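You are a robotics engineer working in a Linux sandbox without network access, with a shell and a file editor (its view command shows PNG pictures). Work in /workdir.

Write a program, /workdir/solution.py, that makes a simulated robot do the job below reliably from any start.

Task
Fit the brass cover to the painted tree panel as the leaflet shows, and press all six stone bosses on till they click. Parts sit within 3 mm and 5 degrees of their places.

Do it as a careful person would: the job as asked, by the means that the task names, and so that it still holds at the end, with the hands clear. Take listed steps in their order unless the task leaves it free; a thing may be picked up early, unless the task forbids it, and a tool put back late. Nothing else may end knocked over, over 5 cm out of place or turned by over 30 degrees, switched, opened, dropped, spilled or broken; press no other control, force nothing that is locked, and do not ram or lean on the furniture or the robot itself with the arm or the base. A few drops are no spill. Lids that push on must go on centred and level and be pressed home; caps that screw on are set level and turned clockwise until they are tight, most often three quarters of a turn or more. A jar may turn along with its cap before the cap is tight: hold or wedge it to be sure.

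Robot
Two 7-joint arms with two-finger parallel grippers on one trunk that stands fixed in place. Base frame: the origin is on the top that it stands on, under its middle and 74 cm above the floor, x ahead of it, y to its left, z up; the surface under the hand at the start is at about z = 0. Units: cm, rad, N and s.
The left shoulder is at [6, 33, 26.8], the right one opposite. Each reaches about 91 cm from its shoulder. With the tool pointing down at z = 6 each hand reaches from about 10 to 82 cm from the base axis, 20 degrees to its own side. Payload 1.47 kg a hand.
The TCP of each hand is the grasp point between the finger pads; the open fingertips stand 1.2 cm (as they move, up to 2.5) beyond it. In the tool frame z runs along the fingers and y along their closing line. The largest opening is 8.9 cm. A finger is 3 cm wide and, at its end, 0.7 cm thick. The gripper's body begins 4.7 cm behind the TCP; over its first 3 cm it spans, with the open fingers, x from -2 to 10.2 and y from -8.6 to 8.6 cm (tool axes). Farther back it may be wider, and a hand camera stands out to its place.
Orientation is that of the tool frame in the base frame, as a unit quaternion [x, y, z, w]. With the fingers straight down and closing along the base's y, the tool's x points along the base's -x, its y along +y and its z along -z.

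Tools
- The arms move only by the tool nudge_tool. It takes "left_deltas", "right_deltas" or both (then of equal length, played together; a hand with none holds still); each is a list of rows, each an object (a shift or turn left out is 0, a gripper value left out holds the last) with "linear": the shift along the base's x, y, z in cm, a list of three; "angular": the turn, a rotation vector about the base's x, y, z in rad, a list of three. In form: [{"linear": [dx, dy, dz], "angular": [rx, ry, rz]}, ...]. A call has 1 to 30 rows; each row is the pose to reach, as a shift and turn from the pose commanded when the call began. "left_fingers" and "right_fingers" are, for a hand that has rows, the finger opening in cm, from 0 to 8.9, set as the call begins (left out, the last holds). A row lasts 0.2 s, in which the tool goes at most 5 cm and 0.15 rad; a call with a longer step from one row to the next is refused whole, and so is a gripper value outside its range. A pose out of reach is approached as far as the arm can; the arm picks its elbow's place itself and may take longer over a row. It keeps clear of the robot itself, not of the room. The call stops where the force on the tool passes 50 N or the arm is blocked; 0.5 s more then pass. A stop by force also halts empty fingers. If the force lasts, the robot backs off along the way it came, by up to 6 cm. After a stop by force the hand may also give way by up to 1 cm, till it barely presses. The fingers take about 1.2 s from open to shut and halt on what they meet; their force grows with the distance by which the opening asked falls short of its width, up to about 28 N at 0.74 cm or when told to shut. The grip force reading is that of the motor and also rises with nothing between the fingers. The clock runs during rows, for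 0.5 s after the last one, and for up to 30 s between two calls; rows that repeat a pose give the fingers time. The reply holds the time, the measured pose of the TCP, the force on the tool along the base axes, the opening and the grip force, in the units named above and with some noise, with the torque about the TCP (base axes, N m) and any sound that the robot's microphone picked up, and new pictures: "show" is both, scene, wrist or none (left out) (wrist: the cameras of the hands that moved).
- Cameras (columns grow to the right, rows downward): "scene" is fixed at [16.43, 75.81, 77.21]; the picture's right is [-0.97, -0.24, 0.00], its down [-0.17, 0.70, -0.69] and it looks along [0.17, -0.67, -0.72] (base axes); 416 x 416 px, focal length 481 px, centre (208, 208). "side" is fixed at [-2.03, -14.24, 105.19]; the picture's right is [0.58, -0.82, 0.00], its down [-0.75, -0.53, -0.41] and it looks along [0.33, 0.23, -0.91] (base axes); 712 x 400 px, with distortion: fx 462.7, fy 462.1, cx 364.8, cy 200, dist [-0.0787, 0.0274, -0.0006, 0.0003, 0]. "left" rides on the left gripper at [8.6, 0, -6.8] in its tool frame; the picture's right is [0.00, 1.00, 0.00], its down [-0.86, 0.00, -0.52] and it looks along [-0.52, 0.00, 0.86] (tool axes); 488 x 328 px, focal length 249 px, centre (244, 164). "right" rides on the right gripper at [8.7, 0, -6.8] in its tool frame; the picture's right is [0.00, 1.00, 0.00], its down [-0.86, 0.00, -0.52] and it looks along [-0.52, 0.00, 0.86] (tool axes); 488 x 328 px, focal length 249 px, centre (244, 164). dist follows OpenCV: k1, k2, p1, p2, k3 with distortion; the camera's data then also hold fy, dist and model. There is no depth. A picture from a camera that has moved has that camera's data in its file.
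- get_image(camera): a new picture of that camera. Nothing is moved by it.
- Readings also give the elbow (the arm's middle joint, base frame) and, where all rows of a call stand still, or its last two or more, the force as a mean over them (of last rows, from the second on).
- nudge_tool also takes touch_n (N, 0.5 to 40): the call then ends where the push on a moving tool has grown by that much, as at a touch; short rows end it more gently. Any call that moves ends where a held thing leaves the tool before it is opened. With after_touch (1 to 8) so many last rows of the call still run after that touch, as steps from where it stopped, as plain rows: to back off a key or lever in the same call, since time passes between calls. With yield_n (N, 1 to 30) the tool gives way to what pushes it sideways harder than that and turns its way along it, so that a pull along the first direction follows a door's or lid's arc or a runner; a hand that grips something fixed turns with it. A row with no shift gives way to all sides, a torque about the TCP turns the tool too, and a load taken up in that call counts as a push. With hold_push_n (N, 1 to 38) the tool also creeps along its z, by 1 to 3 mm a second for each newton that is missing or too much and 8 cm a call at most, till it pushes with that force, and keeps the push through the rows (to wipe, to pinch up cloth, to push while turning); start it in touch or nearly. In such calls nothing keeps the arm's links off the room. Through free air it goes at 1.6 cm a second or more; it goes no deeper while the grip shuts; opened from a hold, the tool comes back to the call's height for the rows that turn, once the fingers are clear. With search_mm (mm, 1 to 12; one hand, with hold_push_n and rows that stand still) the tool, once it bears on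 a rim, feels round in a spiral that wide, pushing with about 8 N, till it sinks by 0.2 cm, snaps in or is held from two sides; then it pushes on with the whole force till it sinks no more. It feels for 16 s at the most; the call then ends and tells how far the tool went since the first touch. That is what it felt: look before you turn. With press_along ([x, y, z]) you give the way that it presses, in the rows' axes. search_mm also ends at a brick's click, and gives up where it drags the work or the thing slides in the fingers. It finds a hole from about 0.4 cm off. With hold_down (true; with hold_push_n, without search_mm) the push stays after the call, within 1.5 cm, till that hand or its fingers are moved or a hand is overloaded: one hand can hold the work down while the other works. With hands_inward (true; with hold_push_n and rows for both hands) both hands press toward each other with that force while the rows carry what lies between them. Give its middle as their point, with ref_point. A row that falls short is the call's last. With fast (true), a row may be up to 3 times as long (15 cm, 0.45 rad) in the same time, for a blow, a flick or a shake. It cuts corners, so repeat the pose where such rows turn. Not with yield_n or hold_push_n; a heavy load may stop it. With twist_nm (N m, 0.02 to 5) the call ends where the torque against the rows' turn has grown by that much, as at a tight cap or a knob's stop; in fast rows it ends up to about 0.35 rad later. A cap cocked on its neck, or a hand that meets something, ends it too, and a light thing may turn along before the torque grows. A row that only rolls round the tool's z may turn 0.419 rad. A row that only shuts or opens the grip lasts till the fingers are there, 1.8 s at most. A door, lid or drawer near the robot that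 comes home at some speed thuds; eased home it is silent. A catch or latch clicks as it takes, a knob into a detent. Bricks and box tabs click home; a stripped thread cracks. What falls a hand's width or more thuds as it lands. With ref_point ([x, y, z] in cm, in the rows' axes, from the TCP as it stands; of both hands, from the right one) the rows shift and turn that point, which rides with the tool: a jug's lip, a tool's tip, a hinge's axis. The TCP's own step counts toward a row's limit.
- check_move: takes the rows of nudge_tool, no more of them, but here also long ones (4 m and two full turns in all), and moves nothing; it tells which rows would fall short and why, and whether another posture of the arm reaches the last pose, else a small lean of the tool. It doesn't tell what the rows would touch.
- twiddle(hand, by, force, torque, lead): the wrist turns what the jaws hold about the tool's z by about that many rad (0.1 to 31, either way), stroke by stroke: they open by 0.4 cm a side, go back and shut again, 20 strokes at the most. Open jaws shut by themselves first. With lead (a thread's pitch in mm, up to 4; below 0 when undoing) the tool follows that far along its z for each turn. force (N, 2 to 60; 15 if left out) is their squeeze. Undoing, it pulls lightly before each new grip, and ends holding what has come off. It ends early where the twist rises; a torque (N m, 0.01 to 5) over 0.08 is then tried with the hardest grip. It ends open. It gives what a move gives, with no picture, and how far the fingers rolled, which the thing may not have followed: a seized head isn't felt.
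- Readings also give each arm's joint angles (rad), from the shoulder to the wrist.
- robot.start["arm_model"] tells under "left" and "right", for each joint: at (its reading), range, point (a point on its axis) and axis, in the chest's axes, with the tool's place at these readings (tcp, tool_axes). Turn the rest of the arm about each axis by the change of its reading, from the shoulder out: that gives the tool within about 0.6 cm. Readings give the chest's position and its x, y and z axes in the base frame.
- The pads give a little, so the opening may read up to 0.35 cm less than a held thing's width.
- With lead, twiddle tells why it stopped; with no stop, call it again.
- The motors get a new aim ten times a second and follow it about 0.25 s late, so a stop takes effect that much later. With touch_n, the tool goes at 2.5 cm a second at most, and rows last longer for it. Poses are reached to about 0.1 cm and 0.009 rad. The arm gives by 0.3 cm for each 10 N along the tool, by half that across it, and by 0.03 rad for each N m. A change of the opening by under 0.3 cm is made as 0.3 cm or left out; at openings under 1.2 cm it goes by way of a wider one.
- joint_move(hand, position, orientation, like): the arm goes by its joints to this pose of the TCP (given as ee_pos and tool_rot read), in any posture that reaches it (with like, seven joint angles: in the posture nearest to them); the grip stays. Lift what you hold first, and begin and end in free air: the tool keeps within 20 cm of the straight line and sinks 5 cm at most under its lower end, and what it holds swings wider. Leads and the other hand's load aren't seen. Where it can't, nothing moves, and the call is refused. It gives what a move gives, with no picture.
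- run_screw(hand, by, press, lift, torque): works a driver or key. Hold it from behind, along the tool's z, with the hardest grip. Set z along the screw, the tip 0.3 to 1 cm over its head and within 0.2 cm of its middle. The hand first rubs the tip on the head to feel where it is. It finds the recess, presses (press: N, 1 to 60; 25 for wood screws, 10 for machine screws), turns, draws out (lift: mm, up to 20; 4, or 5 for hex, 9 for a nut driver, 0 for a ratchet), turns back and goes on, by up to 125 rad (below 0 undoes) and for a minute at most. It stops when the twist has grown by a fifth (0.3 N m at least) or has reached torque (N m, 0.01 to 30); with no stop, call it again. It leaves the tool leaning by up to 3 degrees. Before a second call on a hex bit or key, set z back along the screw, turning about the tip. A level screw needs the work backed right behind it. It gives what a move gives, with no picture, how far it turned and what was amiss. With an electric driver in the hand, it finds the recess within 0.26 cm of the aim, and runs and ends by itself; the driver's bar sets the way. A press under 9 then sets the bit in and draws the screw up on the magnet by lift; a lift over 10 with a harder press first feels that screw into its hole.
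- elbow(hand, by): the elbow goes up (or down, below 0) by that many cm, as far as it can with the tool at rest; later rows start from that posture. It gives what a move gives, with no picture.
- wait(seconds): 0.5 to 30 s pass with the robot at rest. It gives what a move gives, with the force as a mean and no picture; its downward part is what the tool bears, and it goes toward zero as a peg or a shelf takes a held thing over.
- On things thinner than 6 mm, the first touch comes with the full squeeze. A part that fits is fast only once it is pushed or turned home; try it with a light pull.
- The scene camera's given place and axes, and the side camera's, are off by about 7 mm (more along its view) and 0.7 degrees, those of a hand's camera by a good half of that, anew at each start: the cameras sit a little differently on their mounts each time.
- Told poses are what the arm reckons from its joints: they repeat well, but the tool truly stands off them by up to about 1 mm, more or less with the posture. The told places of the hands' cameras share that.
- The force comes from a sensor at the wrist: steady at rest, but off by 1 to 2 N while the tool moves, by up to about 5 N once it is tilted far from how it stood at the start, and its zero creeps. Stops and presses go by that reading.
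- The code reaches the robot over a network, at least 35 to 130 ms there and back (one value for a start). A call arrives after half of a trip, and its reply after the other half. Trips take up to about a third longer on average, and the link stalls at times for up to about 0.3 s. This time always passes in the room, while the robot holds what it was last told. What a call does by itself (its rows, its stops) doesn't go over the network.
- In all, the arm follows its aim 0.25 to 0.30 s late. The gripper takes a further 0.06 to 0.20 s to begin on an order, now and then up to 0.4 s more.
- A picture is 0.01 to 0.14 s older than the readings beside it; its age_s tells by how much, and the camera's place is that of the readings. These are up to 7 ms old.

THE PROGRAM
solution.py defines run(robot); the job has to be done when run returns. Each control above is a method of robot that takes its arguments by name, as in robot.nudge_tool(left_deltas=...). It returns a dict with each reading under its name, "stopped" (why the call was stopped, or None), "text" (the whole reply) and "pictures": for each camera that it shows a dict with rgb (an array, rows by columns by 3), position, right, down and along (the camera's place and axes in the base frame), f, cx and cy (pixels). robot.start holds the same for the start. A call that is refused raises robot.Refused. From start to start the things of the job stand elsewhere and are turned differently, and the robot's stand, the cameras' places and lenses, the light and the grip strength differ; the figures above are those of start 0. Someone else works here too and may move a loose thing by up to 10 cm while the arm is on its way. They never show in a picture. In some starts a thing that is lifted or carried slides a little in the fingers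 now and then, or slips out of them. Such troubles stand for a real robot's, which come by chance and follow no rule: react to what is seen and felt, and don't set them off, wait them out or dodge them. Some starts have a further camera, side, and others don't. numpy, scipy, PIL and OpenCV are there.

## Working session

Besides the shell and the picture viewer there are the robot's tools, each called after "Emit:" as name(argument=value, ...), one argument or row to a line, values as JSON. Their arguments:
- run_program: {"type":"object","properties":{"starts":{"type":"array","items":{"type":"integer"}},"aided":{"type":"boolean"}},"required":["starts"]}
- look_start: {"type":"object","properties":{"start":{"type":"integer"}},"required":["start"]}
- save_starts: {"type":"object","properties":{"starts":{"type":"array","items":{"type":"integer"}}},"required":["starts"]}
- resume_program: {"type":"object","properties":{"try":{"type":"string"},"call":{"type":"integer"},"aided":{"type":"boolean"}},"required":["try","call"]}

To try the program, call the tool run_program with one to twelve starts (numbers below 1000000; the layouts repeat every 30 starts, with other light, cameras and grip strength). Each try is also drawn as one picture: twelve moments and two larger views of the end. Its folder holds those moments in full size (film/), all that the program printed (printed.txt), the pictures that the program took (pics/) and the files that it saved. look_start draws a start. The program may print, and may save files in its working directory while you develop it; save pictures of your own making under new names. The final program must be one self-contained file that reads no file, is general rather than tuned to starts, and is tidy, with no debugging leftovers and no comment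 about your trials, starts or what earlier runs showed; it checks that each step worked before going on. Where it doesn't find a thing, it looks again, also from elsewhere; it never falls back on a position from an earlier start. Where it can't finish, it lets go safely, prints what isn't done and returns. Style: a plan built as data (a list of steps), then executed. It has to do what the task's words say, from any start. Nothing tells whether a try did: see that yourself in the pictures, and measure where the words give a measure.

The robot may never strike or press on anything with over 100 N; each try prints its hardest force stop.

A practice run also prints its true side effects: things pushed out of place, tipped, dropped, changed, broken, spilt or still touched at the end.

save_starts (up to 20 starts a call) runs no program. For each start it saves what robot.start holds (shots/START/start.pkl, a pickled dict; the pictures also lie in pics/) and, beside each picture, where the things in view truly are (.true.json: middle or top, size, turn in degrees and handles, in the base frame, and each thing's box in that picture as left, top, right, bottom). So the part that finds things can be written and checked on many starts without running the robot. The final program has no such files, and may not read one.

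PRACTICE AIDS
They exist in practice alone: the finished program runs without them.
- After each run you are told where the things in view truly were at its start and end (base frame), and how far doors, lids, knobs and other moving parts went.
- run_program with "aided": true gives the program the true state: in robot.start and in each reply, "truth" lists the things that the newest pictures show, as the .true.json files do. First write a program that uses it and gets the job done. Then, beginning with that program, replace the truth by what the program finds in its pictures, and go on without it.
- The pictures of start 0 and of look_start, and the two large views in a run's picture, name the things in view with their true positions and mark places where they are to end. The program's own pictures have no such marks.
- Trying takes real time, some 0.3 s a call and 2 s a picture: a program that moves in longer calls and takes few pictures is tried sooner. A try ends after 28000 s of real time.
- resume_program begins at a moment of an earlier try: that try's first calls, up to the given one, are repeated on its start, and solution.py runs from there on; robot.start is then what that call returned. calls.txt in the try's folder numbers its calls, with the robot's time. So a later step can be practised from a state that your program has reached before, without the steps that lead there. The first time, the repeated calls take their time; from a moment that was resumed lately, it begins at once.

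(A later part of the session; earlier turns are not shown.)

```bash
cd /workdir && cat src/20_room.py src/30_hand.py
```

```text
# ---------------------------------------------------------------- the room

CELL = 0.25
GRID_ORIGIN, GRID_SHAPE = np.array([-10.0, -85.0]), (640, 370)
GRID = np.dstack([np.dstack(np.indices(GRID_SHAPE)[::-1]) * CELL + GRID_ORIGIN, np.zeros(GRID_SHAPE)])
SHOULDERS = {"left": (6.0, 33.0), "right": (6.0, -33.0)}
TABLE = ((-45.0, 37.0), (-62.0, 56.0))


def cells_of(points):
    return (np.asarray(points)[..., :2] - GRID_ORIGIN) / CELL


def footprint(solids):
    canvas = np.zeros(GRID_SHAPE, np.uint8)
    for solid in solids:
        fill(canvas, cells_of(solid))
    return canvas > 0


def grown(image, radius):
    return cv2.dilate(image.astype(np.float32), disc(int(round(radius / CELL))))


def look_up(image, points):
    cells = np.round(cells_of(points)).astype(int)
    return image[np.clip(cells[..., 1], 0, GRID_SHAPE[0] - 1), np.clip(cells[..., 0], 0, GRID_SHAPE[1] - 1)]


def tent(leaflet):
    """The leaflet as a solid; its pose is at the middle of its front foot."""
    across = (-LEAFLET_HALF_WIDTH, LEAFLET_HALF_WIDTH)
    return apply(leaflet, np.vstack([box((0, LEAFLET_DEPTH), across, (0,)),
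                                     box((LEAFLET_DEPTH / 2,), across, (LEAFLET_HEIGHT,))]))


def spot_leaflet(views, panel):
    """The pose of the leaflet behind the board that covers the most white paper, or None."""
    ups, acrosses = np.linspace(0.01, 0.35, 8), np.linspace(-1, 1, 29) * (LEAFLET_HALF_WIDTH - 0.3)
    face = np.array([(up * LEAFLET_DEPTH / 2, y, up * LEAFLET_HEIGHT) for up in ups for y in acrosses])
    surround = np.vstack([face[:29] - (1.2, 0, 0.3), face[::29] - 1.2 * Y, face[28::29] + 1.2 * Y])
    border = np.vstack([face[:29], face[::29], face[28::29]])
    options = np.array([panel @ shift(x, y) for x in np.arange(12, 26, 0.5) for y in np.arange(-20, 20, 0.5)])
    scores = np.zeros(len(options))
    for view in views:
        paper = np.where(view.behind_fingers(), 0, view.paper)
        inner, outer = (view.project(apply(options, points)) for points in (border, surround))
        step = view.sample(paper, inner) - view.sample(paper, outer)
        scores += (step * (view.inside(inner) & view.inside(outer))).sum(1)
    return options[scores.argmax()] if scores.max() > 15 else None


class Room:
    """What stands where, as heights over a grid of the table."""

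    def __init__(self, panel, leaflet):
        self.board, self.panel, self.leaflet = panel, panel, leaflet
        self.places = []
        self.loose = np.zeros(GRID_SHAPE, np.float32)
        self.outlines = np.zeros(GRID_SHAPE, np.float32)
        x, y = PANEL_HALF
        self.slab = apply(panel, box((-x, x), (-y, y), (BOARD_TOP, PANEL_TOP)))
        self.cleats = [apply(panel, box((a * (x - 2.8), a * (x + 1.0)), (b * (y - 2.8), b * (y + 1.0)), (1.2, 1.9)))
                       for a in (1, -1) for b in (1, -1)]
        self.bases = [drum(r, zs, *at) for at in SHOULDERS.values() for r, zs in ((6.5, (0, 1.5)), (5.5, (0, 33)))]
        self.post = drum(6.5, (0, 60))
        local = apply(inverse(panel), GRID)
        self.on_board = (np.abs(local[..., :2]) < BOARD_HALF).all(-1)
        self.on_panel = footprint([self.slab])
        self.on_table = np.all([(local[..., k] > low) & (local[..., k] < high)
                                for k, (low, high) in enumerate(TABLE)], 0)
        self.ground = np.where(self.on_panel, PANEL_TOP, BOARD_TOP * self.on_board)
        front = apply(inverse(leaflet), GRID)
        slope = LEAFLET_HEIGHT * (1 - np.abs(2 * front[..., 0] / LEAFLET_DEPTH - 1))
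        self.tall = np.where(np.abs(front[..., 1]) < LEAFLET_HALF_WIDTH + 0.5, np.maximum(slope, 0), 0)
        self.tall[(local[..., 0] > TABLE[0][1]) | (local[..., 1] < TABLE[1][0] - 8)] = 200
        self.tall[footprint([self.post])] = 60
        self.for_links = grown(np.maximum(self.tall, self.ground), 6)
        self.update()

    @property
    def pins(self):
        return [apply(self.panel, drum(0.25, (PANEL_TOP, PIN_TOP), *pin)) for pin in CORNER_PINS + ARCH_PINS]

    @property
    def fitted(self):
        """The solids of the parts that are in their places."""
        return [solid for kind, place in self.places for solid in Part(kind, self.panel @ place).solids()]

    def update(self):
        """Rebuild the height maps, from a tight one to one with much room to spare."""
        heights = np.maximum(self.ground, grown(self.tall, 0.75))
        for solid in self.cleats + self.pins + self.bases + self.fitted:
            heights = np.maximum(heights, footprint([solid]) * solid[:, 2].max())
        self.support = np.where(heights < 7, heights, self.ground)
        heights = np.maximum(heights, self.loose)
        self.heights = [grown(heights, margin) for margin in (0, 0.25, 0.5, 0.75, 1.5)]

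    def spare(self, points):
        """For each set of points, over how many of the height maps it stays: 0 is a collision."""
        return sum((points[..., 2] - look_up(heights, points)).min(-1) > 0.1 for heights in self.heights)

    def clutter(self, view):
        """The pixels of a view in which no loose part can be made out."""
        solids = self.pins + self.fitted + self.bases + [self.post, tent(self.leaflet)] + self.cleats
        sides = view.cover([self.slab], 2) & ~view.cover([self.slab[1::2]])
        return view.behind_fingers() | view.cover(solids, 2) | sides

    def evidence(self, views, position):
        """Views of a loose part, without what may hide it or be taken for it."""
        ignored = [self.clutter(view) for view in views]
        if not look_up(grown(self.on_panel, 0.5), position):
            ignored = [mask | view.cover([self.slab]) for view, mask in zip(views, ignored)]
        for view, mask in zip(views, ignored):
            eye = apply(inverse(self.board), view.camera[None, :3, 3])[0]
            for axis, sense in itertools.product((0, 1), (1, -1)):
                edge = BOARD_HALF[axis]
                spans = [(-half, half) for half in BOARD_HALF]
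                if sense * eye[axis] < edge and not look_up(self.on_board, position):
                    spans[axis] = (sense * (edge - 1.0), sense * edge)
                    mask |= view.cover([apply(self.board, box(*spans, (BOARD_TOP,)))]) & (view.part < 0.5)
        return Evidence(views, ignored)

    def settled(self, kind, matrix, nudge=(0, 0)):
        """The pose, near the given one, in which a part rests on what is under it."""
        for _ in range(3):
            points = apply(matrix, kind.points)
            weight = apply(matrix, [kind.balance_point])[0] + (*nudge, 0)
            levers = np.column_stack([np.ones(len(points)), points[:, :2] - weight[:2]])
            gaps = points[:, 2] - look_up(self.support, points)
            rise, *slope = linprog([1, 0, 0], -levers, gaps, bounds=[(None, None), (-0.4, 0.4), (-0.4, 0.4)]).x
            matrix = shift(*weight + rise * Z) @ twist(np.array([0, 0, 0, slope[1], -slope[0], 0])) \
                @ shift(*-weight) @ matrix
        return matrix

    def resting(self, evidence, kind, attitude):
        """The part that fits the views best while it rests in about that attitude."""
        sliding = [float(abs(component) < 0.7) for component in attitude[2, :3]]
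        spread = sliding + [0.3 * (1 - free) * (kind.form != "boss") for free in sliding]
        attitude = placed(attitude, [*attitude[:2, 3], 0])
        low = apply(attitude, kind.vertices)[:, 2].min()
        flat = shift(z=look_up(self.support, apply(attitude, [kind.balance_point])[0]) - low) @ attitude
        options = [evidence.fit(kind, flat, spread, (0.5, 0.2, 0.08))]
        points = apply(options[0].pose, kind.points)
        if kind.form != "boss" and np.ptp(look_up(self.support, points)) > 0.1:
            for nudge in ((0.5, 0.5), (-0.5, 0.5), (0.5, -0.5), (-0.5, -0.5)):
                rest = self.settled(kind, options[0].pose, nudge)
                if all(np.abs(rest - option.pose)[2].max() > 0.05 for option in options):
                    rest = self.settled(kind, evidence.fit(kind, rest, spread).pose, nudge)
                    options.append(evidence.fit(kind, rest, spread, (0.08,)))
        return max(options, key=gain_of)

    def recognise(self, kinds, rough, views):
        """The kind and the full pose of the loose part near a level pose, whichever way up it lies."""
        evidence = self.evidence(views, rough[:3, 3])
        if kinds[0].form == "boss":
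            free = max((evidence.tipped_boss(kind, rough) for kind in kinds), key=gain_of)
            rests = [self.resting(evidence, kind, placed(rough, free.pose[:3, 3])) for kind in kinds]
        else:
            rolls = (0, 180, 90, -90) if kinds[0].form == "strip" else (0,)
            rests = [self.resting(evidence, kind, rough @ turn(X, roll)) for kind in kinds for roll in rolls]
            rest = max(rests, key=gain_of)
            free = evidence.fit(rest.kind, rest.pose, (1, 1, 1, 0.5, 0.5, 0.5), (0.4, 0.15, 0.08))
        rest = max(rests, key=gain_of)
        best = rest if rest.gain > 0.93 * free.gain else free
        if best.kind is ARCH and not evidence.pearls_show(best.pose):
            best.pose = best.pose @ turn(X, 180)
        best.debug = [round(r.gain / free.gain, 3) for r in rests]
        if best.kind.form == "strip": best.debug.append('pattern %.3f' % evidence.pattern_shows(best))
        return best

    def carve(self, views, without=None):
        """Enter the loose things on which the views agree, where at least two of them see."""
        levels = np.arange(0.5, 5.6, 0.6)
        sums, counts = np.zeros((2, len(levels)) + GRID_SHAPE, np.float32)
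        for view in views:
            seen = view.part if without is None else view.part * ~view.cover(without.solids(), 3)
            clear = ~self.clutter(view)
            beside_panel = clear & ~view.cover([self.slab])
            sideways = np.linalg.norm(GRID[..., :2] - view.camera[:2, 3], axis=-1)
            for k, level in enumerate(levels):
                to_pixels = view.homography(np.r_[GRID_ORIGIN, level], CELL * X, CELL * Y)
                value, valid = (cv2.warpPerspective(image.astype(np.float32), to_pixels, GRID_SHAPE[::-1],
                                                    flags=cv2.INTER_LINEAR | cv2.WARP_INVERSE_MAP)
                                for image in (seen, clear if level > PANEL_TOP else beside_panel))
                valid = (valid > 0.99) & (sideways < 1.3 * (view.camera[2, 3] - level))
                sums[k] += value * valid
                counts[k] += valid
        levels = levels[:, None, None]
        counted = (counts >= 2) & self.on_table & (levels > self.ground) & (levels < self.ground + 2)
        shares = sums * counted / np.maximum(counts, 1)
        heights = ((shares > 0.66) * (levels + 0.7)).max(0)
        heights *= cv2.morphologyEx((heights > 0).astype(np.uint8), cv2.MORPH_OPEN, np.ones((2, 2)))
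        self.loose = np.where(counted.any(0), heights, self.loose)
        self.outlines = np.where(counted.any(0), shares.max(0), self.outlines)
        if without is not None:
            self.forget(without)
        self.update()

    def forget(self, part):
        kept = grown(footprint(part.solids()), 0.4) == 0
        self.loose, self.outlines = self.loose * kept, self.outlines * kept

    def find_loose(self, counts):
        """Level poses of the loose parts, as many of each kind as counts asks for, big ones first."""
        left, found = self.outlines.astype(np.float32), []
        kinds = [kind for kind in (LONG_STRIP, SHORT_STRIP, ARCH) for _ in range(counts.get(kind, 0))]
        for kind in kinds + [GREEN_BOSS] * (counts.get(RED_BOSS, 0) + counts.get(GREEN_BOSS, 0)):
            score, matrix = best_match(kind, left)
            if score > 0.55:
                matrix[2, 3] = look_up(self.ground, matrix[:3, 3]) + PLATE / 2
                found.append(Part(kind, matrix, 1 - score))
                left = left * (grown(footprint(found[-1].solids()), 0.75) == 0)
        return found


def best_match(kind, outlines):
    """The level pose at which a kind's plan view best matches a map, and how well (1 at best)."""
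    if not outlines.any():
        return 0.0, None
    half = int((kind.half_length + 2) / CELL)
    rows, columns = np.nonzero(outlines > 0.3) if outlines.max() > 0.3 else np.nonzero(outlines)
    area = np.pad(outlines[rows.min():rows.max() + 1, columns.min():columns.max() + 1], half)
    core = np.diag([1, 0.45, 1, 1]) if kind.form == "strip" else np.eye(4)
    best = (-1.0, None)
    for yaw in range(0, {"strip": 180, "arch": 360, "boss": 1}[kind.form], 3 if kind.form == "strip" else 6):
        inner, whole = np.zeros((2, 2 * half + 1, 2 * half + 1), np.uint8)
        for solid in kind.solids:
            fill(inner, apply(turn(Z, yaw) @ core, solid)[:, :2] / CELL + half, 1)
            fill(whole, apply(turn(Z, yaw), solid)[:, :2] / CELL + half, 1)
        rim = grown(whole, 1.5) - grown(whole, 0.5)
        template = (inner / inner.sum() - 1.5 * rim / rim.sum()).astype(np.float32)
        _, score, _, at = cv2.minMaxLoc(cv2.matchTemplate(area, template, cv2.TM_CCORR))
        if score > best[0]:
            position = (np.array(at) + (columns.min(), rows.min())) * CELL + GRID_ORIGIN
            best = (score, shift(*position) @ turn(Z, yaw))
    return best


# ---------------------------------------------------------------- the arms

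def spin(axis, angles):
    """Rotation matrices about one axis for an array of angles."""
    cross = np.cross(np.eye(3), unit(axis))
    return np.eye(3) + np.sin(angles)[:, None, None] * cross + (1 - np.cos(angles))[:, None, None] * (cross @ cross)


class Arm:
    """An arm's kinematics; all methods work on stacks of postures or poses."""

    def __init__(self, start, side):
        model = start["arm_model"][side]
        chest, axes = np.array(start["chest position"]), np.array(start["chest axes"])
        self.at, self.limits = np.array(model["at"]), np.array(model["range"])
        self.points, self.axes = np.array(model["point"]) @ axes + chest, np.array(model["axis"]) @ axes
        tool_axes = Rotation.from_matrix((np.array(model["tool_axes"]) @ axes).T).as_matrix()
        self.tool = pose(tool_axes, np.array(model["tcp"]) @ axes + chest)

    def forward(self, postures):
        """The tool's poses, and the joints' places and axes."""
        motion = np.tile(np.eye(4), (len(postures), 1, 1))
        points, axes = [], []
        for joint, (point, axis) in enumerate(zip(self.points, self.axes)):
            points.append(motion[:, :3, :3] @ point + motion[:, :3, 3])
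            axes.append(motion[:, :3, :3] @ axis)
            motion[:, :3, :3] = motion[:, :3, :3] @ spin(axis, postures[:, joint] - self.at[joint])
            motion[:, :3, 3] = points[-1] - motion[:, :3, :3] @ point
        return motion @ self.tool, np.stack(points, 1), np.stack(axes, 1)

    def solve(self, tools, seeds=None):
        """Postures with the elbow up for the tool's poses, and whether each is reached."""
        if seeds is None:
            wrist = tools[:, :3, 3] - 22 * tools[:, :3, 2] - self.points[0]
            bearing, level = np.arctan2(wrist[:, 1], wrist[:, 0]), tools @ DOWN
            yaw = np.arctan2(level[:, 1, 0] - level[:, 0, 1], level[:, 0, 0] + level[:, 1, 1])
            sense = np.sign(self.axes[0, 2])
            seeds = np.tile([0, 0, 0, 2.1, 0, 1.1, 0], (len(tools), 1))
            seeds[:, 0], seeds[:, 6] = sense * bearing, -sense * wrap(yaw - bearing - np.pi)
        postures = seeds.copy()
        for step in range(30):
            reached, points, axes = self.forward(postures)
            turns = Rotation.from_matrix(tools[:, :3, :3] @ reached[:, :3, :3].transpose(0, 2, 1)).as_rotvec()
            miss = np.hstack([tools[:, :3, 3] - reached[:, :3, 3], 25 * turns])
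            slopes = np.concatenate([np.cross(axes, reached[:, None, :3, 3] - points), 25 * axes], 2)
            relax = -postures * [0, 0, 0.3, 0, 0.15, 0, 0] * (step < 22)
            rest = miss - np.einsum("nj,njk->nk", relax, slopes)
            damped = slopes.transpose(0, 2, 1) @ slopes + 2 * np.eye(6)
            change = relax + (slopes @ np.linalg.solve(damped, rest[..., None]))[..., 0]
            change /= np.maximum(1, np.abs(change).max(1, keepdims=True) / 0.4)
            postures = np.clip(postures + change, self.limits[:, 0] + 0.12, self.limits[:, 1] - 0.12)
        return postures, (np.linalg.norm(miss, axis=1) < 0.1) & (postures[:, 3] > 0.45)

    def links(self, postures):
        """Points along the arm: from its foot to the elbow, then on to the fingers and the camera."""
        tools, points, _ = self.forward(postures)
        foot = points[:, 0] * (1, 1, 0.3)
        chain = [foot, points[:, 0], points[:, 3], points[:, 5], points[:, 6] - 9 * tools[:, :3, 2]]
        between = [a + (b - a) * share for a, b in zip(chain, chain[1:]) for share in (0, 0.33, 0.66)]
        hand = apply(tools, [(0, 0, -24), (0, 0, -17), (0, 0, -10), (6, 0, -8), (0, 0, -4)])
        return np.concatenate([np.stack(between, 1), hand], 1)


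class Setback(Exception):
    """Something went wrong that a fresh attempt may put right."""


class Link:
    """The robot, its latest readings and the sounds heard since they were last cleared."""

    def __init__(self, robot):
        self.robot, self.reading, self.sounds = robot, robot.start, []

    def call(self, control, **arguments):
        try:
            reply = getattr(self.robot, control)(**arguments)
        except self.robot.Refused as refusal:
            raise Setback(f"{control} was refused: {refusal}") from refusal
        if "time" in reply:
            self.reading = reply
        if reply.get("heard"):
            self.sounds.append(str(reply["heard"]))
        return reply


class Hand:
    """One arm with its gripper and camera. Its poses are in the frame that both hands share."""

    def __init__(self, link, side):
        self.link, self.side = link, side
        self.arm = Arm(link.robot.start, side)
        self.other = self.room = self.held = None
        self.mount, self.offset, self.tint = np.eye(4), np.eye(4), np.zeros(2)
        self.width = 0.0

    def read(self, name):
        return np.array(self.link.reading[f"{self.side}_{name}"], float)

    @property
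    def tool(self):
        return self.offset @ pose(Rotation.from_quat(self.read("tool_rot")).as_matrix(), self.read("ee_pos"))

    @property
    def posture(self):
        return self.read("joint angles")

    @property
    def opening(self):
        return float(self.read("gripper_width"))

    def view(self, picture=None):
        picture = picture or self.link.call("get_image", camera=self.side)["pictures"][self.side]
        return View(picture, self.tool, self.opening, self.offset, self.mount, self.tint)

    def is_nearer_to(self, point):
        return (point[1] > self.room.panel[1, 3]) == (self.side == "left")

    def parking(self):
        outward = 20 if self.side == "left" else -20
        return shift(*SHOULDERS[self.side], 42) @ turn(Z, outward) @ shift(31) @ turn(Z, 180) @ DOWN

    def parked_posture(self):
        return self.arm.solve(self.parking()[None])[0][0]

    def links_clear(self, postures, other_posture=None):
        """Whether the arm, in each posture, keeps off the room and off the other arm."""
        links = self.arm.links(postures)
        other_posture = self.other.posture if other_posture is None else other_posture
        others = self.other.arm.links(other_posture[None])[0]
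        clear = np.linalg.norm(links[:, 3:, None] - others, axis=-1).min((1, 2)) > 12
        if self.room:
            outer = links[:, 6:-3]
            clear &= (outer[..., 2] - 5.5 > look_up(self.room.for_links, outer)).all(1)
        return clear

    def way_is_clear(self, start, end):
        """Whether the joints can go evenly from one posture to another."""
        count = int(np.abs(end - start).max() / 0.07) + 3
        postures = np.linspace(start, end, count)[1:-1]
        if not self.links_clear(postures).all():
            return False
        if self.room is None:
            return True
        points = gripper_points(round(self.opening, 1))
        if self.held:
            points = np.vstack([points, apply(self.held.pose, self.held.kind.points)])
        points = apply(self.arm.forward(postures)[0], points)
        return self.room.spare(points - 0.3 * Z).min() >= 4

    def rate(self, tools, opening):
        """A cost for standing at each pose, infinite where the arm or the gripper has no room."""
        costs = np.array([np.inf, 5, 2.5, 1, 0.3, 0])[self.room.spare(apply(tools, gripper_points(opening)))]
        free = np.isfinite(costs)
        if free.any():
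            postures, fine = self.arm.solve(tools[free])
            fine &= self.links_clear(postures, self.other.parked_posture())
            margins = np.minimum(postures - self.arm.limits[:, 0], self.arm.limits[:, 1] - postures)
            strain = (3 * np.maximum(0.6 - margins, 0).sum(1) + 2 * np.maximum(-postures[:, 1] - 0.8, 0)
                      + 2 * np.maximum(0.9 - postures[:, 3], 0) + 3 * np.maximum(0.4 - np.abs(postures[:, 5]), 0))
            costs[free] += np.where(fine, strain + 0.15 * np.abs(postures[:, 6]), np.inf)
        return costs

    def travel(self, goal):
        """Go by the joints to a pose in free air, over higher stations where the way is not clear."""
        def raised(tool, height):
            inward = (30 - tool[0, 3]) * 0.4
            return shift(inward, 0, max(0, height - tool[2, 3])) @ tool

        here = self.tool
        routes = [[]] + [[raised(end, height) for end in ends] for height in (13, 17, 24, 36)
                         for ends in ([goal], [here], [here, goal])]
        routes += [[raised(here, 30), self.parking(), raised(goal, 30)], [self.parking()]]
        for route in routes:
            stations = np.array(route + [goal])
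            postures, reached = self.arm.solve(stations)
            if reached.all() and all(map(self.way_is_clear, [self.posture, *postures], postures)):
                break
        else:
            raise Setback(f"the {self.side} hand finds no clear way")
        for station, posture in zip(stations, postures):
            told = inverse(self.offset) @ station
            self.link.call("joint_move", hand=self.side, position=told[:3, 3].tolist(),
                           orientation=Rotation.from_matrix(told[:3, :3]).as_quat().tolist(), like=posture.tolist())
            if not self.arrived(station):
                raise Setback(f"the {self.side} hand was stopped on its way: {self.link.reading['stopped']}")

    def slide(self, goal, pace=3.0, rests=0, opening=None, **options):
        """Go straight to a pose by so many cm a row. Tells whether the hand got there unhindered."""
        start, end = inverse(self.offset) @ self.tool, inverse(self.offset) @ goal
        move, rotation = end[:3, 3] - start[:3, 3], rotation_between(start, end)
        count = int(np.clip(np.ceil(max(np.linalg.norm(move) / pace, np.linalg.norm(rotation) / 0.1)), 1, 30 - rests))
        shares = np.minimum(np.arange(1, count + rests + 1) / count, 1)
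        options[f"{self.side}_deltas"] = [{"linear": (share * move).tolist(), "angular": (share * rotation).tolist()}
                                          for share in shares]
        if opening is not None:
            options[f"{self.side}_fingers"] = float(opening)
        self.link.call("nudge_tool", **options)
        return self.arrived(goal)

    def arrived(self, goal):
        there = distance(self.tool, goal) < 0.5 and np.linalg.norm(rotation_between(self.tool, goal)) < 0.04
        return there and not self.link.reading["stopped"]

    def set_fingers(self, opening):
        self.slide(self.tool, opening=opening)

    def rise(self, height, pace=1.2):
        return self.slide(shift(z=height) @ self.tool, pace)
```

```bash
cd /workdir && cat src/40_grasp.py src/50_work.py src/60_plan.py
```

```text
# ---------------------------------------------------------------- choosing grasps and places

BITE = 0.3
CARRY_HEIGHT = 8.0
LET_GO = 0.8


@dataclass(eq=False)
class Grasp:
    """How a hand takes a part: the tool's pose, the part's width there and the opening on the way in."""
    hand: Hand
    part: Part
    tool: np.ndarray
    width: float
    opening: float
    cost: float

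    @property
    def held(self):
        return Part(self.part.kind, inverse(self.tool) @ self.part.pose)


def is_level(part):
    return tilt_of(part.pose) < 0.5


def pinches(part):
    """Places to pinch a part, as (point, closing line, width, cost) in its own frame."""
    kind, up = part.kind, part.pose[2, :3]
    if kind.form == "strip":
        line, width = (Y, 2.4) if abs(up[2]) > 0.7 else (Z, PLATE)
        return [(along * X, sense * line, width, 0.15 * abs(along))
                for along in (0, 1.8, -1.8, 3.5, -3.5, 5.5, -5.5) for sense in (1, -1)]
    if kind.form == "arch":
        radials = [(turn(Z, angle)[:3, 0], abs(angle) / 10) for angle in (0, 15, -15, 30, -30)]
        return [(3.45 * radial, sense * radial, 1.85, cost) for radial, cost in radials for sense in (1, -1)]
    across = np.cross(Z, up) if np.hypot(*up[:2]) > 0.01 else X
    lines = [turn(Z, angle)[:3, :3] @ unit(across) for angle in range(0, 360, 15)]
    return [(np.zeros(3), line, 2 * kind.half_length, 5 * abs(line @ up)) for line in lines if abs(line @ up) < 0.2]


def grasps_of(part, hand, pitches, spots):
    """The hand's feasible grasps, with the tool pitched so and the pinch at such spots of the pads."""
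    options = []
    for point, line, width, cost in pinches(part):
        line = part.pose[:3, :3] @ line
        down = unit(line * line[2] - Z)
        frame = pose(np.column_stack([np.cross(line, down), line, down]), apply(part.pose, [point])[0])
        for pitch, (aside, bite) in itertools.product(pitches, spots):
            tool = frame @ turn(Y, pitch) @ shift(-aside, 0, bite - fingertip(width))
            options.append((tool, width, cost + abs(pitch) / 40 + abs(aside) + 4 * max(BITE - bite, 0)))
    tools, width = np.array([tool for tool, _, _ in options]), options[0][1]
    ratings = np.array([hand.rate(tools, width + gap) + cost for gap, cost in ((1.8, 0), (0.9, 1.5))])
    ratings += 2.5 * (not hand.is_nearer_to(part.pose[:3, 3]))
    return [Grasp(hand, part, tool, width, width + (1.8, 0.9)[rating.argmin()], cost + rating.min())
            for (tool, _, cost), rating in zip(options, ratings.T) if np.isfinite(rating.min())]


def seating(hand, held, width, seat):
    """The best pose of the tool for putting what it holds on its seat, and that pose's cost."""
    yaws = {"strip": (0, 180), "arch": (0,), "boss": range(0, 360, 15)}[held.kind.form]
    tools = np.array([seat @ turn(Z, yaw) @ inverse(held.pose) for yaw in yaws])
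    costs = hand.rate(tools, width + LET_GO)
    return tools[costs.argmin()], costs.min()


def grasp_for_fitting(part, hands, seat):
    """The best grasp from straight above with which a level part can go on its seat, or None."""
    def total(grasp):
        held = grasp.held
        end_in_sight = part.kind.form != "strip" or 6 < held.pose[0, 3] + part.kind.half_length < 8.5
        return grasp.cost + 4 * (not end_in_sight) + seating(grasp.hand, held, grasp.width, seat)[1]

    spots = [(0, BITE)] + ([(0.7, BITE), (-0.7, BITE)] if part.kind.form == "boss" else [])
    options = []
    for hand in hands if is_level(part) else []:
        grasps = sorted(grasps_of(part, hand, (0,), spots), key=lambda grasp: grasp.cost)
        options += [(total(grasp), grasp) for grasp in grasps[:3 if part.kind.form == "boss" else 14]]
    cost, grasp = min(options, key=lambda option: option[0], default=(np.inf, None))
    return grasp if np.isfinite(cost) else None


def rounds_left(kind, matrix):
    """How many more times a part let go in this attitude has to be taken up and turned, with a risk added."""
    tilt = tilt_of(matrix)
    if kind.form == "boss":
        return tilt / 100 if tilt <= 30 else 1 + abs(tilt - 85) / 200 if 65 <= tilt <= 110 else 2.5
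    if tilt < 3:
        return 0
    rolled = kind.form == "strip" and abs(matrix[2, 0]) < 0.05 and 35 < tilt <= 52
    return 0.3 + tilt / 200 if rolled else np.inf


def releases(held, width):
    """Poses of the tool, best first, for setting what it holds down at the origin, each with a cost."""
    upright = righted(DOWN @ held.pose) @ inverse(held.pose)
    orientations = [upright] + [DOWN @ turn(Y, pitch) for pitch in range(-20, 66, 5)]
    if held.kind.form == "strip":
        orientations += [turn(X, roll) @ DOWN for roll in (40, -40, 45, -45)]
    options = []
    for orientation in orientations:
        tool = placed(orientation, -orientation[:3, :3] @ held.pose[:3, 3])
        part_low = apply(tool @ held.pose, held.kind.vertices)[:, 2].min()
        fall = max(0, part_low + 0.22 - apply(tool, gripper_points(width + LET_GO))[:, 2].min())
        cost = 20 * rounds_left(held.kind, tool @ held.pose) + 6 * fall + (180 - tilt_of(tool)) / 40
        if fall < 0.7 and np.isfinite(cost):
            options.append((cost, shift(z=fall - part_low) @ tool))
    return sorted(options, key=lambda option: option[0])


def free_place(hand, held, width, near):
    """Where on the board or the table to set down what a hand holds: the tool's pose and a cost."""
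    room = hand.room
    spots = GRID[::6, ::6][room.on_table[::6, ::6] & ~room.on_panel[::6, ::6]]
    spots[:, 2] = look_up(room.ground, spots)
    margin = 2.5 if held.kind.form == "boss" else 1.0
    highest, lowest = grown(room.heights[0], margin), -grown(-np.where(room.on_table, room.ground, -1), margin)
    spots = spots[look_up(highest, spots) - look_up(lowest, spots) < 0.1]
    reaches = np.array([np.linalg.norm(spots[:, :2] - shoulder, axis=1) for shoulder in SHOULDERS.values()])
    remote = (np.linalg.norm(spots - near, axis=1) / 12 + np.maximum(np.abs(reaches - 45) - 13, 0).sum(0) / 6
              + 2 * (spots[:, 2] == 0) + 2 * (look_up(grown(room.tall, 9), spots) > 0))
    best = (None, np.inf)
    for cost, release in releases(held, width)[:4]:
        tools, costs = [], []
        for yaw in range(0, 360, 20):
            points = apply(turn(Z, yaw) @ release @ held.pose, held.kind.points[::3]) + spots[:, None]
            level = look_up(highest, points).max(1) - look_up(lowest, points).min(1) < 0.1
            for k in np.flatnonzero(level)[np.argsort(remote[level])][:30:4]:
                tools.append(shift(*spots[k]) @ turn(Z, yaw) @ release)
                costs.append(cost + remote[k])
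        if tools and cost < best[1]:
            costs = np.array(costs) + hand.rate(np.array(tools), width + LET_GO)
            best = min(best, (tools[costs.argmin()], costs.min()), key=lambda option: option[1])
    return best


def grasp_for_turning(part, hands):
    """The best grasp with which a part can be set down nearer to upright and in the open, or None."""
    spots = [(0, BITE), (0, 0.6), (0, 0.1)]
    if part.kind.form == "boss":
        spots += [(aside, bite) for aside in (-1.0, 1.0) for bite in (0.1, 0.3, 0.5)]
    ranked, outcomes = [], {}
    for hand in hands:
        for grasp in grasps_of(part, hand, (0, -10, -20, 10, 20, 35, 50, 60), spots):
            held = grasp.held
            key = tuple(np.round(np.r_[held.pose[:3, 2:].ravel(), abs(held.pose[0, 0])], 1))
            if key not in outcomes:
                outcomes[key] = min([cost for cost, _ in releases(held, grasp.width)], default=np.inf)
            ranked.append((grasp.cost + outcomes[key], grasp))
    for cost, grasp in sorted(ranked, key=lambda option: option[0])[:8]:
        if np.isfinite(cost + free_place(grasp.hand, grasp.held, grasp.width, part.pose[:3, 3])[1]):
            return grasp
    return None


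# ---------------------------------------------------------------- the work

def sight(orientation, target, height, side=0.0, ahead=0.44):
    """The tool pose whose camera has a target in the clear part of its picture."""
    return placed(orientation, target) @ shift(ahead * height - 8.6, -side * height, 6.8 - height)


class Worker:
    def __init__(self, robot):
        self.link = Link(robot)
        self.left, self.right = self.hands = [Hand(self.link, side) for side in ("left", "right")]
        self.left.other, self.right.other = self.right, self.left
        self.room = self.painting = None
        self.loose_counts = {LONG_STRIP: 2, SHORT_STRIP: 2, ARCH: 1, RED_BOSS: 4, GREEN_BOSS: 2}
        self.sighted = []

    def nearer_hand(self, point):
        return self.left if self.left.is_nearer_to(point) else self.right

    def make_way_for(self, hand):
        if distance(hand.other.tool, hand.other.parking()) > 2:
            hand.other.travel(hand.other.parking())

    def find_panel(self):
        """Find the panel and the leaflet, and calibrate both cameras on the panel."""
        views = [hand.view(self.link.robot.start["pictures"][hand.side]) for hand in self.hands]
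        self.make_way_for(self.left)
        for x, y in ((32, 0), (32, 22), (36, -12), (42, 8)):
            self.left.travel(sight(turn(Z, 180) @ turn(Y, 31) @ DOWN, (x, y, 0), 38, ahead=0.6))
            views.append(self.left.view())
            panel = spot_panel(views[-1])
            leaflet = None if panel is None else spot_leaflet(views, panel)
            if leaflet is not None:
                break
        else:
            raise Setback("the panel and the leaflet are not in sight")
        self.room = self.left.room = self.right.room = Room(panel, leaflet)
        panels = [self.calibrate(hand) for hand in self.hands]
        self.room = self.left.room = self.right.room = Room(panels[0], leaflet)
        self.right.offset = panels[0] @ inverse(panels[1])

    def calibrate(self, hand):
        self.make_way_for(hand)
        views, sense = [], 1 if hand is self.left else -1
        for yaw, height, side in ((90, 19, 0), (130, 28, 0.2), (180, 20, 0), (230, 28, -0.2), (270, 19, 0)):
            orientation = turn(Z, sense * yaw) @ DOWN
            hand.travel(sight(orientation, self.room.panel[:3, 3] + PANEL_TOP * Z, height, side, 0.52))
            views.append(hand.view())
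        mount, panel, misfit = calibrate(views, self.room.panel)
        if misfit > 0.6:
            raise Setback("the panel's edges do not fit the pictures")
        hand.mount, hand.tint = mount, hand.tint + tint_of(views, panel)
        if hand is self.left:
            self.painting = Painting(views, panel, [self.room.clutter(view) for view in views])
        return panel

    def look_round(self, target, height, hands, angles, yaws=range(0, 360, 30)):
        """Views of a point at some angles (aside, ahead), by the first hand that can take them with ease."""
        for hand in hands:
            stances = [(turn(Z, yaw) @ turn(Y, pitch) @ DOWN, abs(pitch) / 12)
                       for pitch in (0, 15, -15, 30) for yaw in yaws]
            tools = np.array([sight(orientation, target, height, *angle)
                              for orientation, _ in stances for angle in angles])
            ratings = hand.rate(shift(z=-1) @ tools, WIDE_OPEN)
            ratings += 0.3 * np.abs(hand.arm.solve(tools)[0] - hand.posture).max(1)
            costs = ratings.reshape(len(stances), -1).mean(1) + [cost for _, cost in stances]
            if np.isfinite(costs.min()):
                self.make_way_for(hand)
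                if hand.opening < WIDE_OPEN - 1 and not hand.held:
                    hand.set_fingers(WIDE_OPEN)
                views = []
                for tool in tools.reshape(len(stances), -1, 4, 4)[costs.argmin()]:
                    hand.travel(tool)
                    views.append(hand.view())
                return views
        raise Setback("no hand can look there")

    def survey(self):
        """Map the loose things on the whole table and list the parts among them."""
        views = []
        for hand in sorted(self.hands, key=lambda hand: -distance(hand.tool, hand.parking())):
            sense = 1 if hand is self.left else -1
            for x, y in ((8, 12), (8, 36), (-12, 36), (-12, 12)):
                target = apply(self.room.panel, [(x, sense * y, 0)])[0]
                views += self.look_round(target, 34, [hand, hand.other], [(0, 0.44)])
        self.room.carve(views)
        self.sighted = [self.recognise(rough, views) for rough in self.room.find_loose(self.loose_counts)]

    def recognise(self, rough, views):
        kinds = [kind for kind in KINDS if kind.form == rough.kind.form and self.loose_counts[kind]]
        return self.room.recognise(kinds, rough.pose, views)

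    def inspect(self, sighted):
        """Look closely at a sighted part, and map what stands round it."""
        position = sighted.pose[:3, 3]
        hand = self.nearer_hand(position)
        heading = np.degrees(np.arctan2(sighted.pose[1, 0], sighted.pose[0, 0]))
        rough = Part(sighted.kind, shift(*position) @ turn(Z, heading))
        if sighted.kind.form == "strip":
            yaws = [heading + half_turn + aside for half_turn in (0, 180) for aside in (0, 20, -20, 45, -45)]
            views = self.look_round(position, 24, [hand, hand.other], [(0.38, 0.47), (-0.38, 0.47)], yaws)
        else:
            angles = [(0.38, 0.5), (-0.38, 0.5), (0, 0.4 if sighted.kind is ARCH else 0.15)]
            views = self.look_round(position, 18, [hand, hand.other], angles)
        part = self.recognise(rough, views)
        seen = part.misfit < 0.2 and part.gain > 0.3 * part.kind.area * len(views)
        self.room.carve(views)
        return (part, views) if seen else (None, views)

    def locate(self, kind):
        """A loose part of a kind, closely seen, with the views of it."""
        for surveys in range(3):
            tried = []
            while True:
                alike = [part for part in self.sighted if part.kind.form == kind.form and part not in tried]
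                if not alike:
                    break
                sighted = min(alike, key=lambda part: (part.kind is not kind, not is_level(part)))
                part, views = self.inspect(sighted)
                self.sighted.remove(sighted)
                if part is None:
                    break
                self.sighted.append(part)
                tried.append(part)
                if part.kind is kind:
                    return part, views
            if surveys < 2:
                self.survey()
        raise Setback(f"no loose {kind.name} is to be seen")

    def pick(self, grasp):
        """Take a part, lift it and see how it sits in the fingers."""
        hand, part = grasp.hand, grasp.part
        self.make_way_for(hand)
        hand.travel(shift(z=max(5.0, CARRY_HEIGHT - part.pose[2, 3])) @ grasp.tool)
        view = hand.view()
        seen = self.room.evidence([view], part.pose[:3, 3]).judge(part.kind, part.pose)
        if seen.misfit > 0.35:
            raise Setback(f"the {part.kind.name} is no longer where it was")
        hand.slide(shift(z=2.5) @ grasp.tool, pace=1.0, rests=2, opening=grasp.opening)
        if not hand.slide(grasp.tool, pace=0.4, touch_n=6):
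            raise Setback(f"the fingers met something on the way to the {part.kind.name}")
        hand.set_fingers(0)
        if not -0.5 < hand.opening - grasp.width < 0.3:
            raise Setback(f"the fingers did not close on the {part.kind.name}")
        self.sighted.remove(part)
        slack = (inverse(hand.tool) @ grasp.tool)[:3, 3] * (1, 0, 1)
        hand.held, hand.width = Part(part.kind, shift(*slack) @ grasp.held.pose), grasp.width
        hand.rise(CARRY_HEIGHT - apply(part.pose, part.kind.vertices)[:, 2].min())
        self.check_hold(hand, hand.view())

    def check_hold(self, hand, view):
        """Make sure that the part is still in the fingers, and measure how it sits there."""
        kind = hand.held.kind
        if hand.opening < hand.width - 0.6:
            raise Setback(f"the {kind.name} slipped out of the fingers")
        others = [solid for part in self.sighted for solid in part.solids()]
        evidence = Evidence([view], [self.room.clutter(view) | view.cover(others, 4)])
        tool = hand.tool
        part = evidence.fit(kind, tool @ hand.held.pose, (0.5, 0.5, 0.03, 0.003, 0.003, 0.05 * (kind.form != "boss")))
        if kind.form != "boss" and not getattr(hand.held, "measured", 0):
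            hand.held = Part(kind, inverse(tool) @ part.pose, part.misfit)
            hand.held.measured = 1

    def set_down(self, hand):
        """Put what the hand holds on a free place, as nearly upright as it can."""
        tool, cost = free_place(hand, hand.held, hand.width, hand.tool[:3, 3] * (1, 1, 0))
        if not np.isfinite(cost):
            raise Setback(f"there is no free place for the {hand.held.kind.name}")
        hand.travel(shift(z=CARRY_HEIGHT - 2) @ tool)
        self.check_hold(hand, hand.view())
        hand.slide(shift(z=1.2) @ tool, pace=1.2)
        hand.slide(tool, pace=0.2, touch_n=3)
        self.sighted.append(Part(hand.held.kind, hand.tool @ hand.held.pose))
        self.let_go(hand)
        hand.rise(5)

    def let_go(self, hand):
        hand.set_fingers(hand.width + LET_GO)
        hand.held = None
        hand.slide(hand.tool @ shift(z=-2.5), pace=0.6)

    def fetch(self, kind, place):
        """A hand that holds a part of a kind, ready to put it in its place."""
        for _ in range(5):
            part, views = self.locate(kind)
            self.room.carve(views, without=part)
            grasp = grasp_for_fitting(part, self.hands, self.room.panel @ place)
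            if grasp:
                self.pick(grasp)
                return grasp.hand
            grasp = grasp_for_turning(part, self.hands)
            if grasp is None:
                raise Setback(f"the {kind.name} cannot be grasped where it lies")
            self.pick(grasp)
            self.set_down(grasp.hand)
        raise Setback(f"the {kind.name} does not come to lie flat")

    def follow_panel(self, hand, view):
        held = [apply(hand.tool, solid) for solid in hand.held.solids()] if hand.held else []
        panel = self.painting.follow(view, self.room.panel, self.room.clutter(view) | view.cover(held, 5))
        if panel is not None:
            self.room.panel = panel

    def put_on(self, hand, place):
        """Lower what the hand holds onto its pins, and let go of it there."""
        kind = hand.held.kind
        tool, cost = seating(hand, hand.held, hand.width, self.room.panel @ place)
        if not np.isfinite(cost):
            raise Setback(f"the {kind.name} cannot reach its place as it is held")
        seat = inverse(self.room.panel) @ tool @ hand.held.pose
        to_pin_tops = PIN_TOP - place[2, 3] + kind.underside
        hand.travel(shift(z=to_pin_tops + CARRY_HEIGHT - PIN_TOP) @ tool)
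        view = hand.view()
        self.check_hold(hand, view)
        self.follow_panel(hand, view)
        tool = self.room.panel @ seat @ inverse(hand.held.pose)
        for gap in (1.0, 0.35):
            hand.slide(shift(z=to_pin_tops + gap) @ tool, pace=0.5)
        self.link.sounds.clear()
        hand.slide(shift(z=-0.5) @ tool, pace=0.12, touch_n=7)
        allowed = 0.4 if kind.form == "boss" else 0.25
        self.note(hand, tool)
        if hand.tool[2, 3] - tool[2, 3] > allowed:
            hand.slide(hand.tool, rests=2, search_mm=3, hold_push_n=10)
            self.note(hand, tool)
        if hand.tool[2, 3] - tool[2, 3] > allowed:
            raise Setback(f"the {kind.name} does not go down on its pins")
        hand.view()
        self.let_go(hand)

    def note(self, hand, tool):
        print("DEPTH", np.round(hand.tool[:3, 3] - tool[:3, 3], 2), np.round(np.degrees(rotation_between(tool, hand.tool)), 1))

    def clicked(self):
        return any(word in sound for sound in self.link.sounds for word in ("snap", "click"))

    def press(self, hand, kind, place):
        """Press a boss home with the shut fingertips."""
        top = apply(self.room.panel @ place, [(0, 0, kind.vertices[:, 2].max())])[0]
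        on_top = placed(hand.tool, top) @ shift(z=-fingertip(0))
        for pace in (0.12, 0.16, 0.2):
            if self.clicked():
                return
            hand.set_fingers(0)
            hand.slide(shift(z=0.5) @ on_top)
            hand.slide(shift(z=-2) @ on_top, pace=pace, touch_n=40)
            self.note(hand, on_top)
            hand.slide(shift(z=0.8) @ on_top, pace=0.5)
        if not self.clicked():
            print("NOCLICK")

    def fit(self, step):
        hand = self.fetch(step.kind, step.place)
        self.put_on(hand, step.place)
        if step.kind.form == "boss":
            self.press(hand, step.kind, step.place)
        hand.rise(5)
        self.follow_panel(hand, hand.view())
        self.room.places.append((step.kind, step.place))
        self.loose_counts[step.kind] -= 1
        self.room.update()

    def recover(self):
        """Bring both hands into free air, empty."""
        for hand in self.hands:
            if hand.held and hand.opening < hand.width - 0.6:
                hand.held = None
            if not hand.held and hand.tool[2, 3] < 10:
                hand.set_fingers(min(WIDE_OPEN, hand.opening + LET_GO))
            if hand.tool[2, 3] < 11:
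                hand.rise(11 - hand.tool[2, 3])
            if hand.held:
                self.set_down(hand)

    def carry_out(self, step):
        """Fit one part, with fresh attempts after setbacks. Tells whether it is done."""
        for _ in range(6):
            try:
                self.recover()
                self.fit(step)
                return True
            except Setback as setback:
                print(f"{step.name}: {setback}")
        return False

    def stand_clear(self):
        self.recover()
        for hand in self.hands:
            self.make_way_for(hand)


# ---------------------------------------------------------------- the plan

@dataclass
class Step:
    """A part to fit, with its place in the panel's frame."""
    name: str
    kind: Kind
    place: np.ndarray


def build_plan():
    """The leaflet's steps, in its order."""
    plate, boss_height = PANEL_TOP + PLATE / 2, PANEL_TOP + PLATE + COLLAR / 2
    x, y = CORNER_PINS[0]
    corners = ["top left", "top right", "bottom left", "bottom right"]
    return [
        Step("right long strip", LONG_STRIP, shift(0, -y, plate)),
        Step("left long strip", LONG_STRIP, shift(0, y, plate)),
        Step("top short strip", SHORT_STRIP, shift(x, 0, plate) @ turn(Z, 90)),
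        Step("bottom short strip", SHORT_STRIP, shift(-x, 0, plate) @ turn(Z, 90)),
        *[Step(f"{corner} red boss", RED_BOSS, shift(*pin, boss_height)) for corner, pin in zip(corners, CORNER_PINS)],
        Step("arch", ARCH, shift(ARCH_PINS[0][0], 0, plate)),
        *[Step(f"{side} green boss", GREEN_BOSS, shift(*pin, boss_height))
          for side, pin in zip(("left", "right"), ARCH_PINS)],
    ]


def run(robot):
    worker, undone = Worker(robot), build_plan()
    try:
        worker.find_panel()
        worker.survey()
        while undone and worker.carry_out(undone[0]):
            undone.pop(0)
        worker.stand_clear()
    except Setback as setback:
        print(f"Stopped: {setback}")
    print("Not done: " + ", ".join(step.name for step in undone) if undone else "The cover is fitted.")
```

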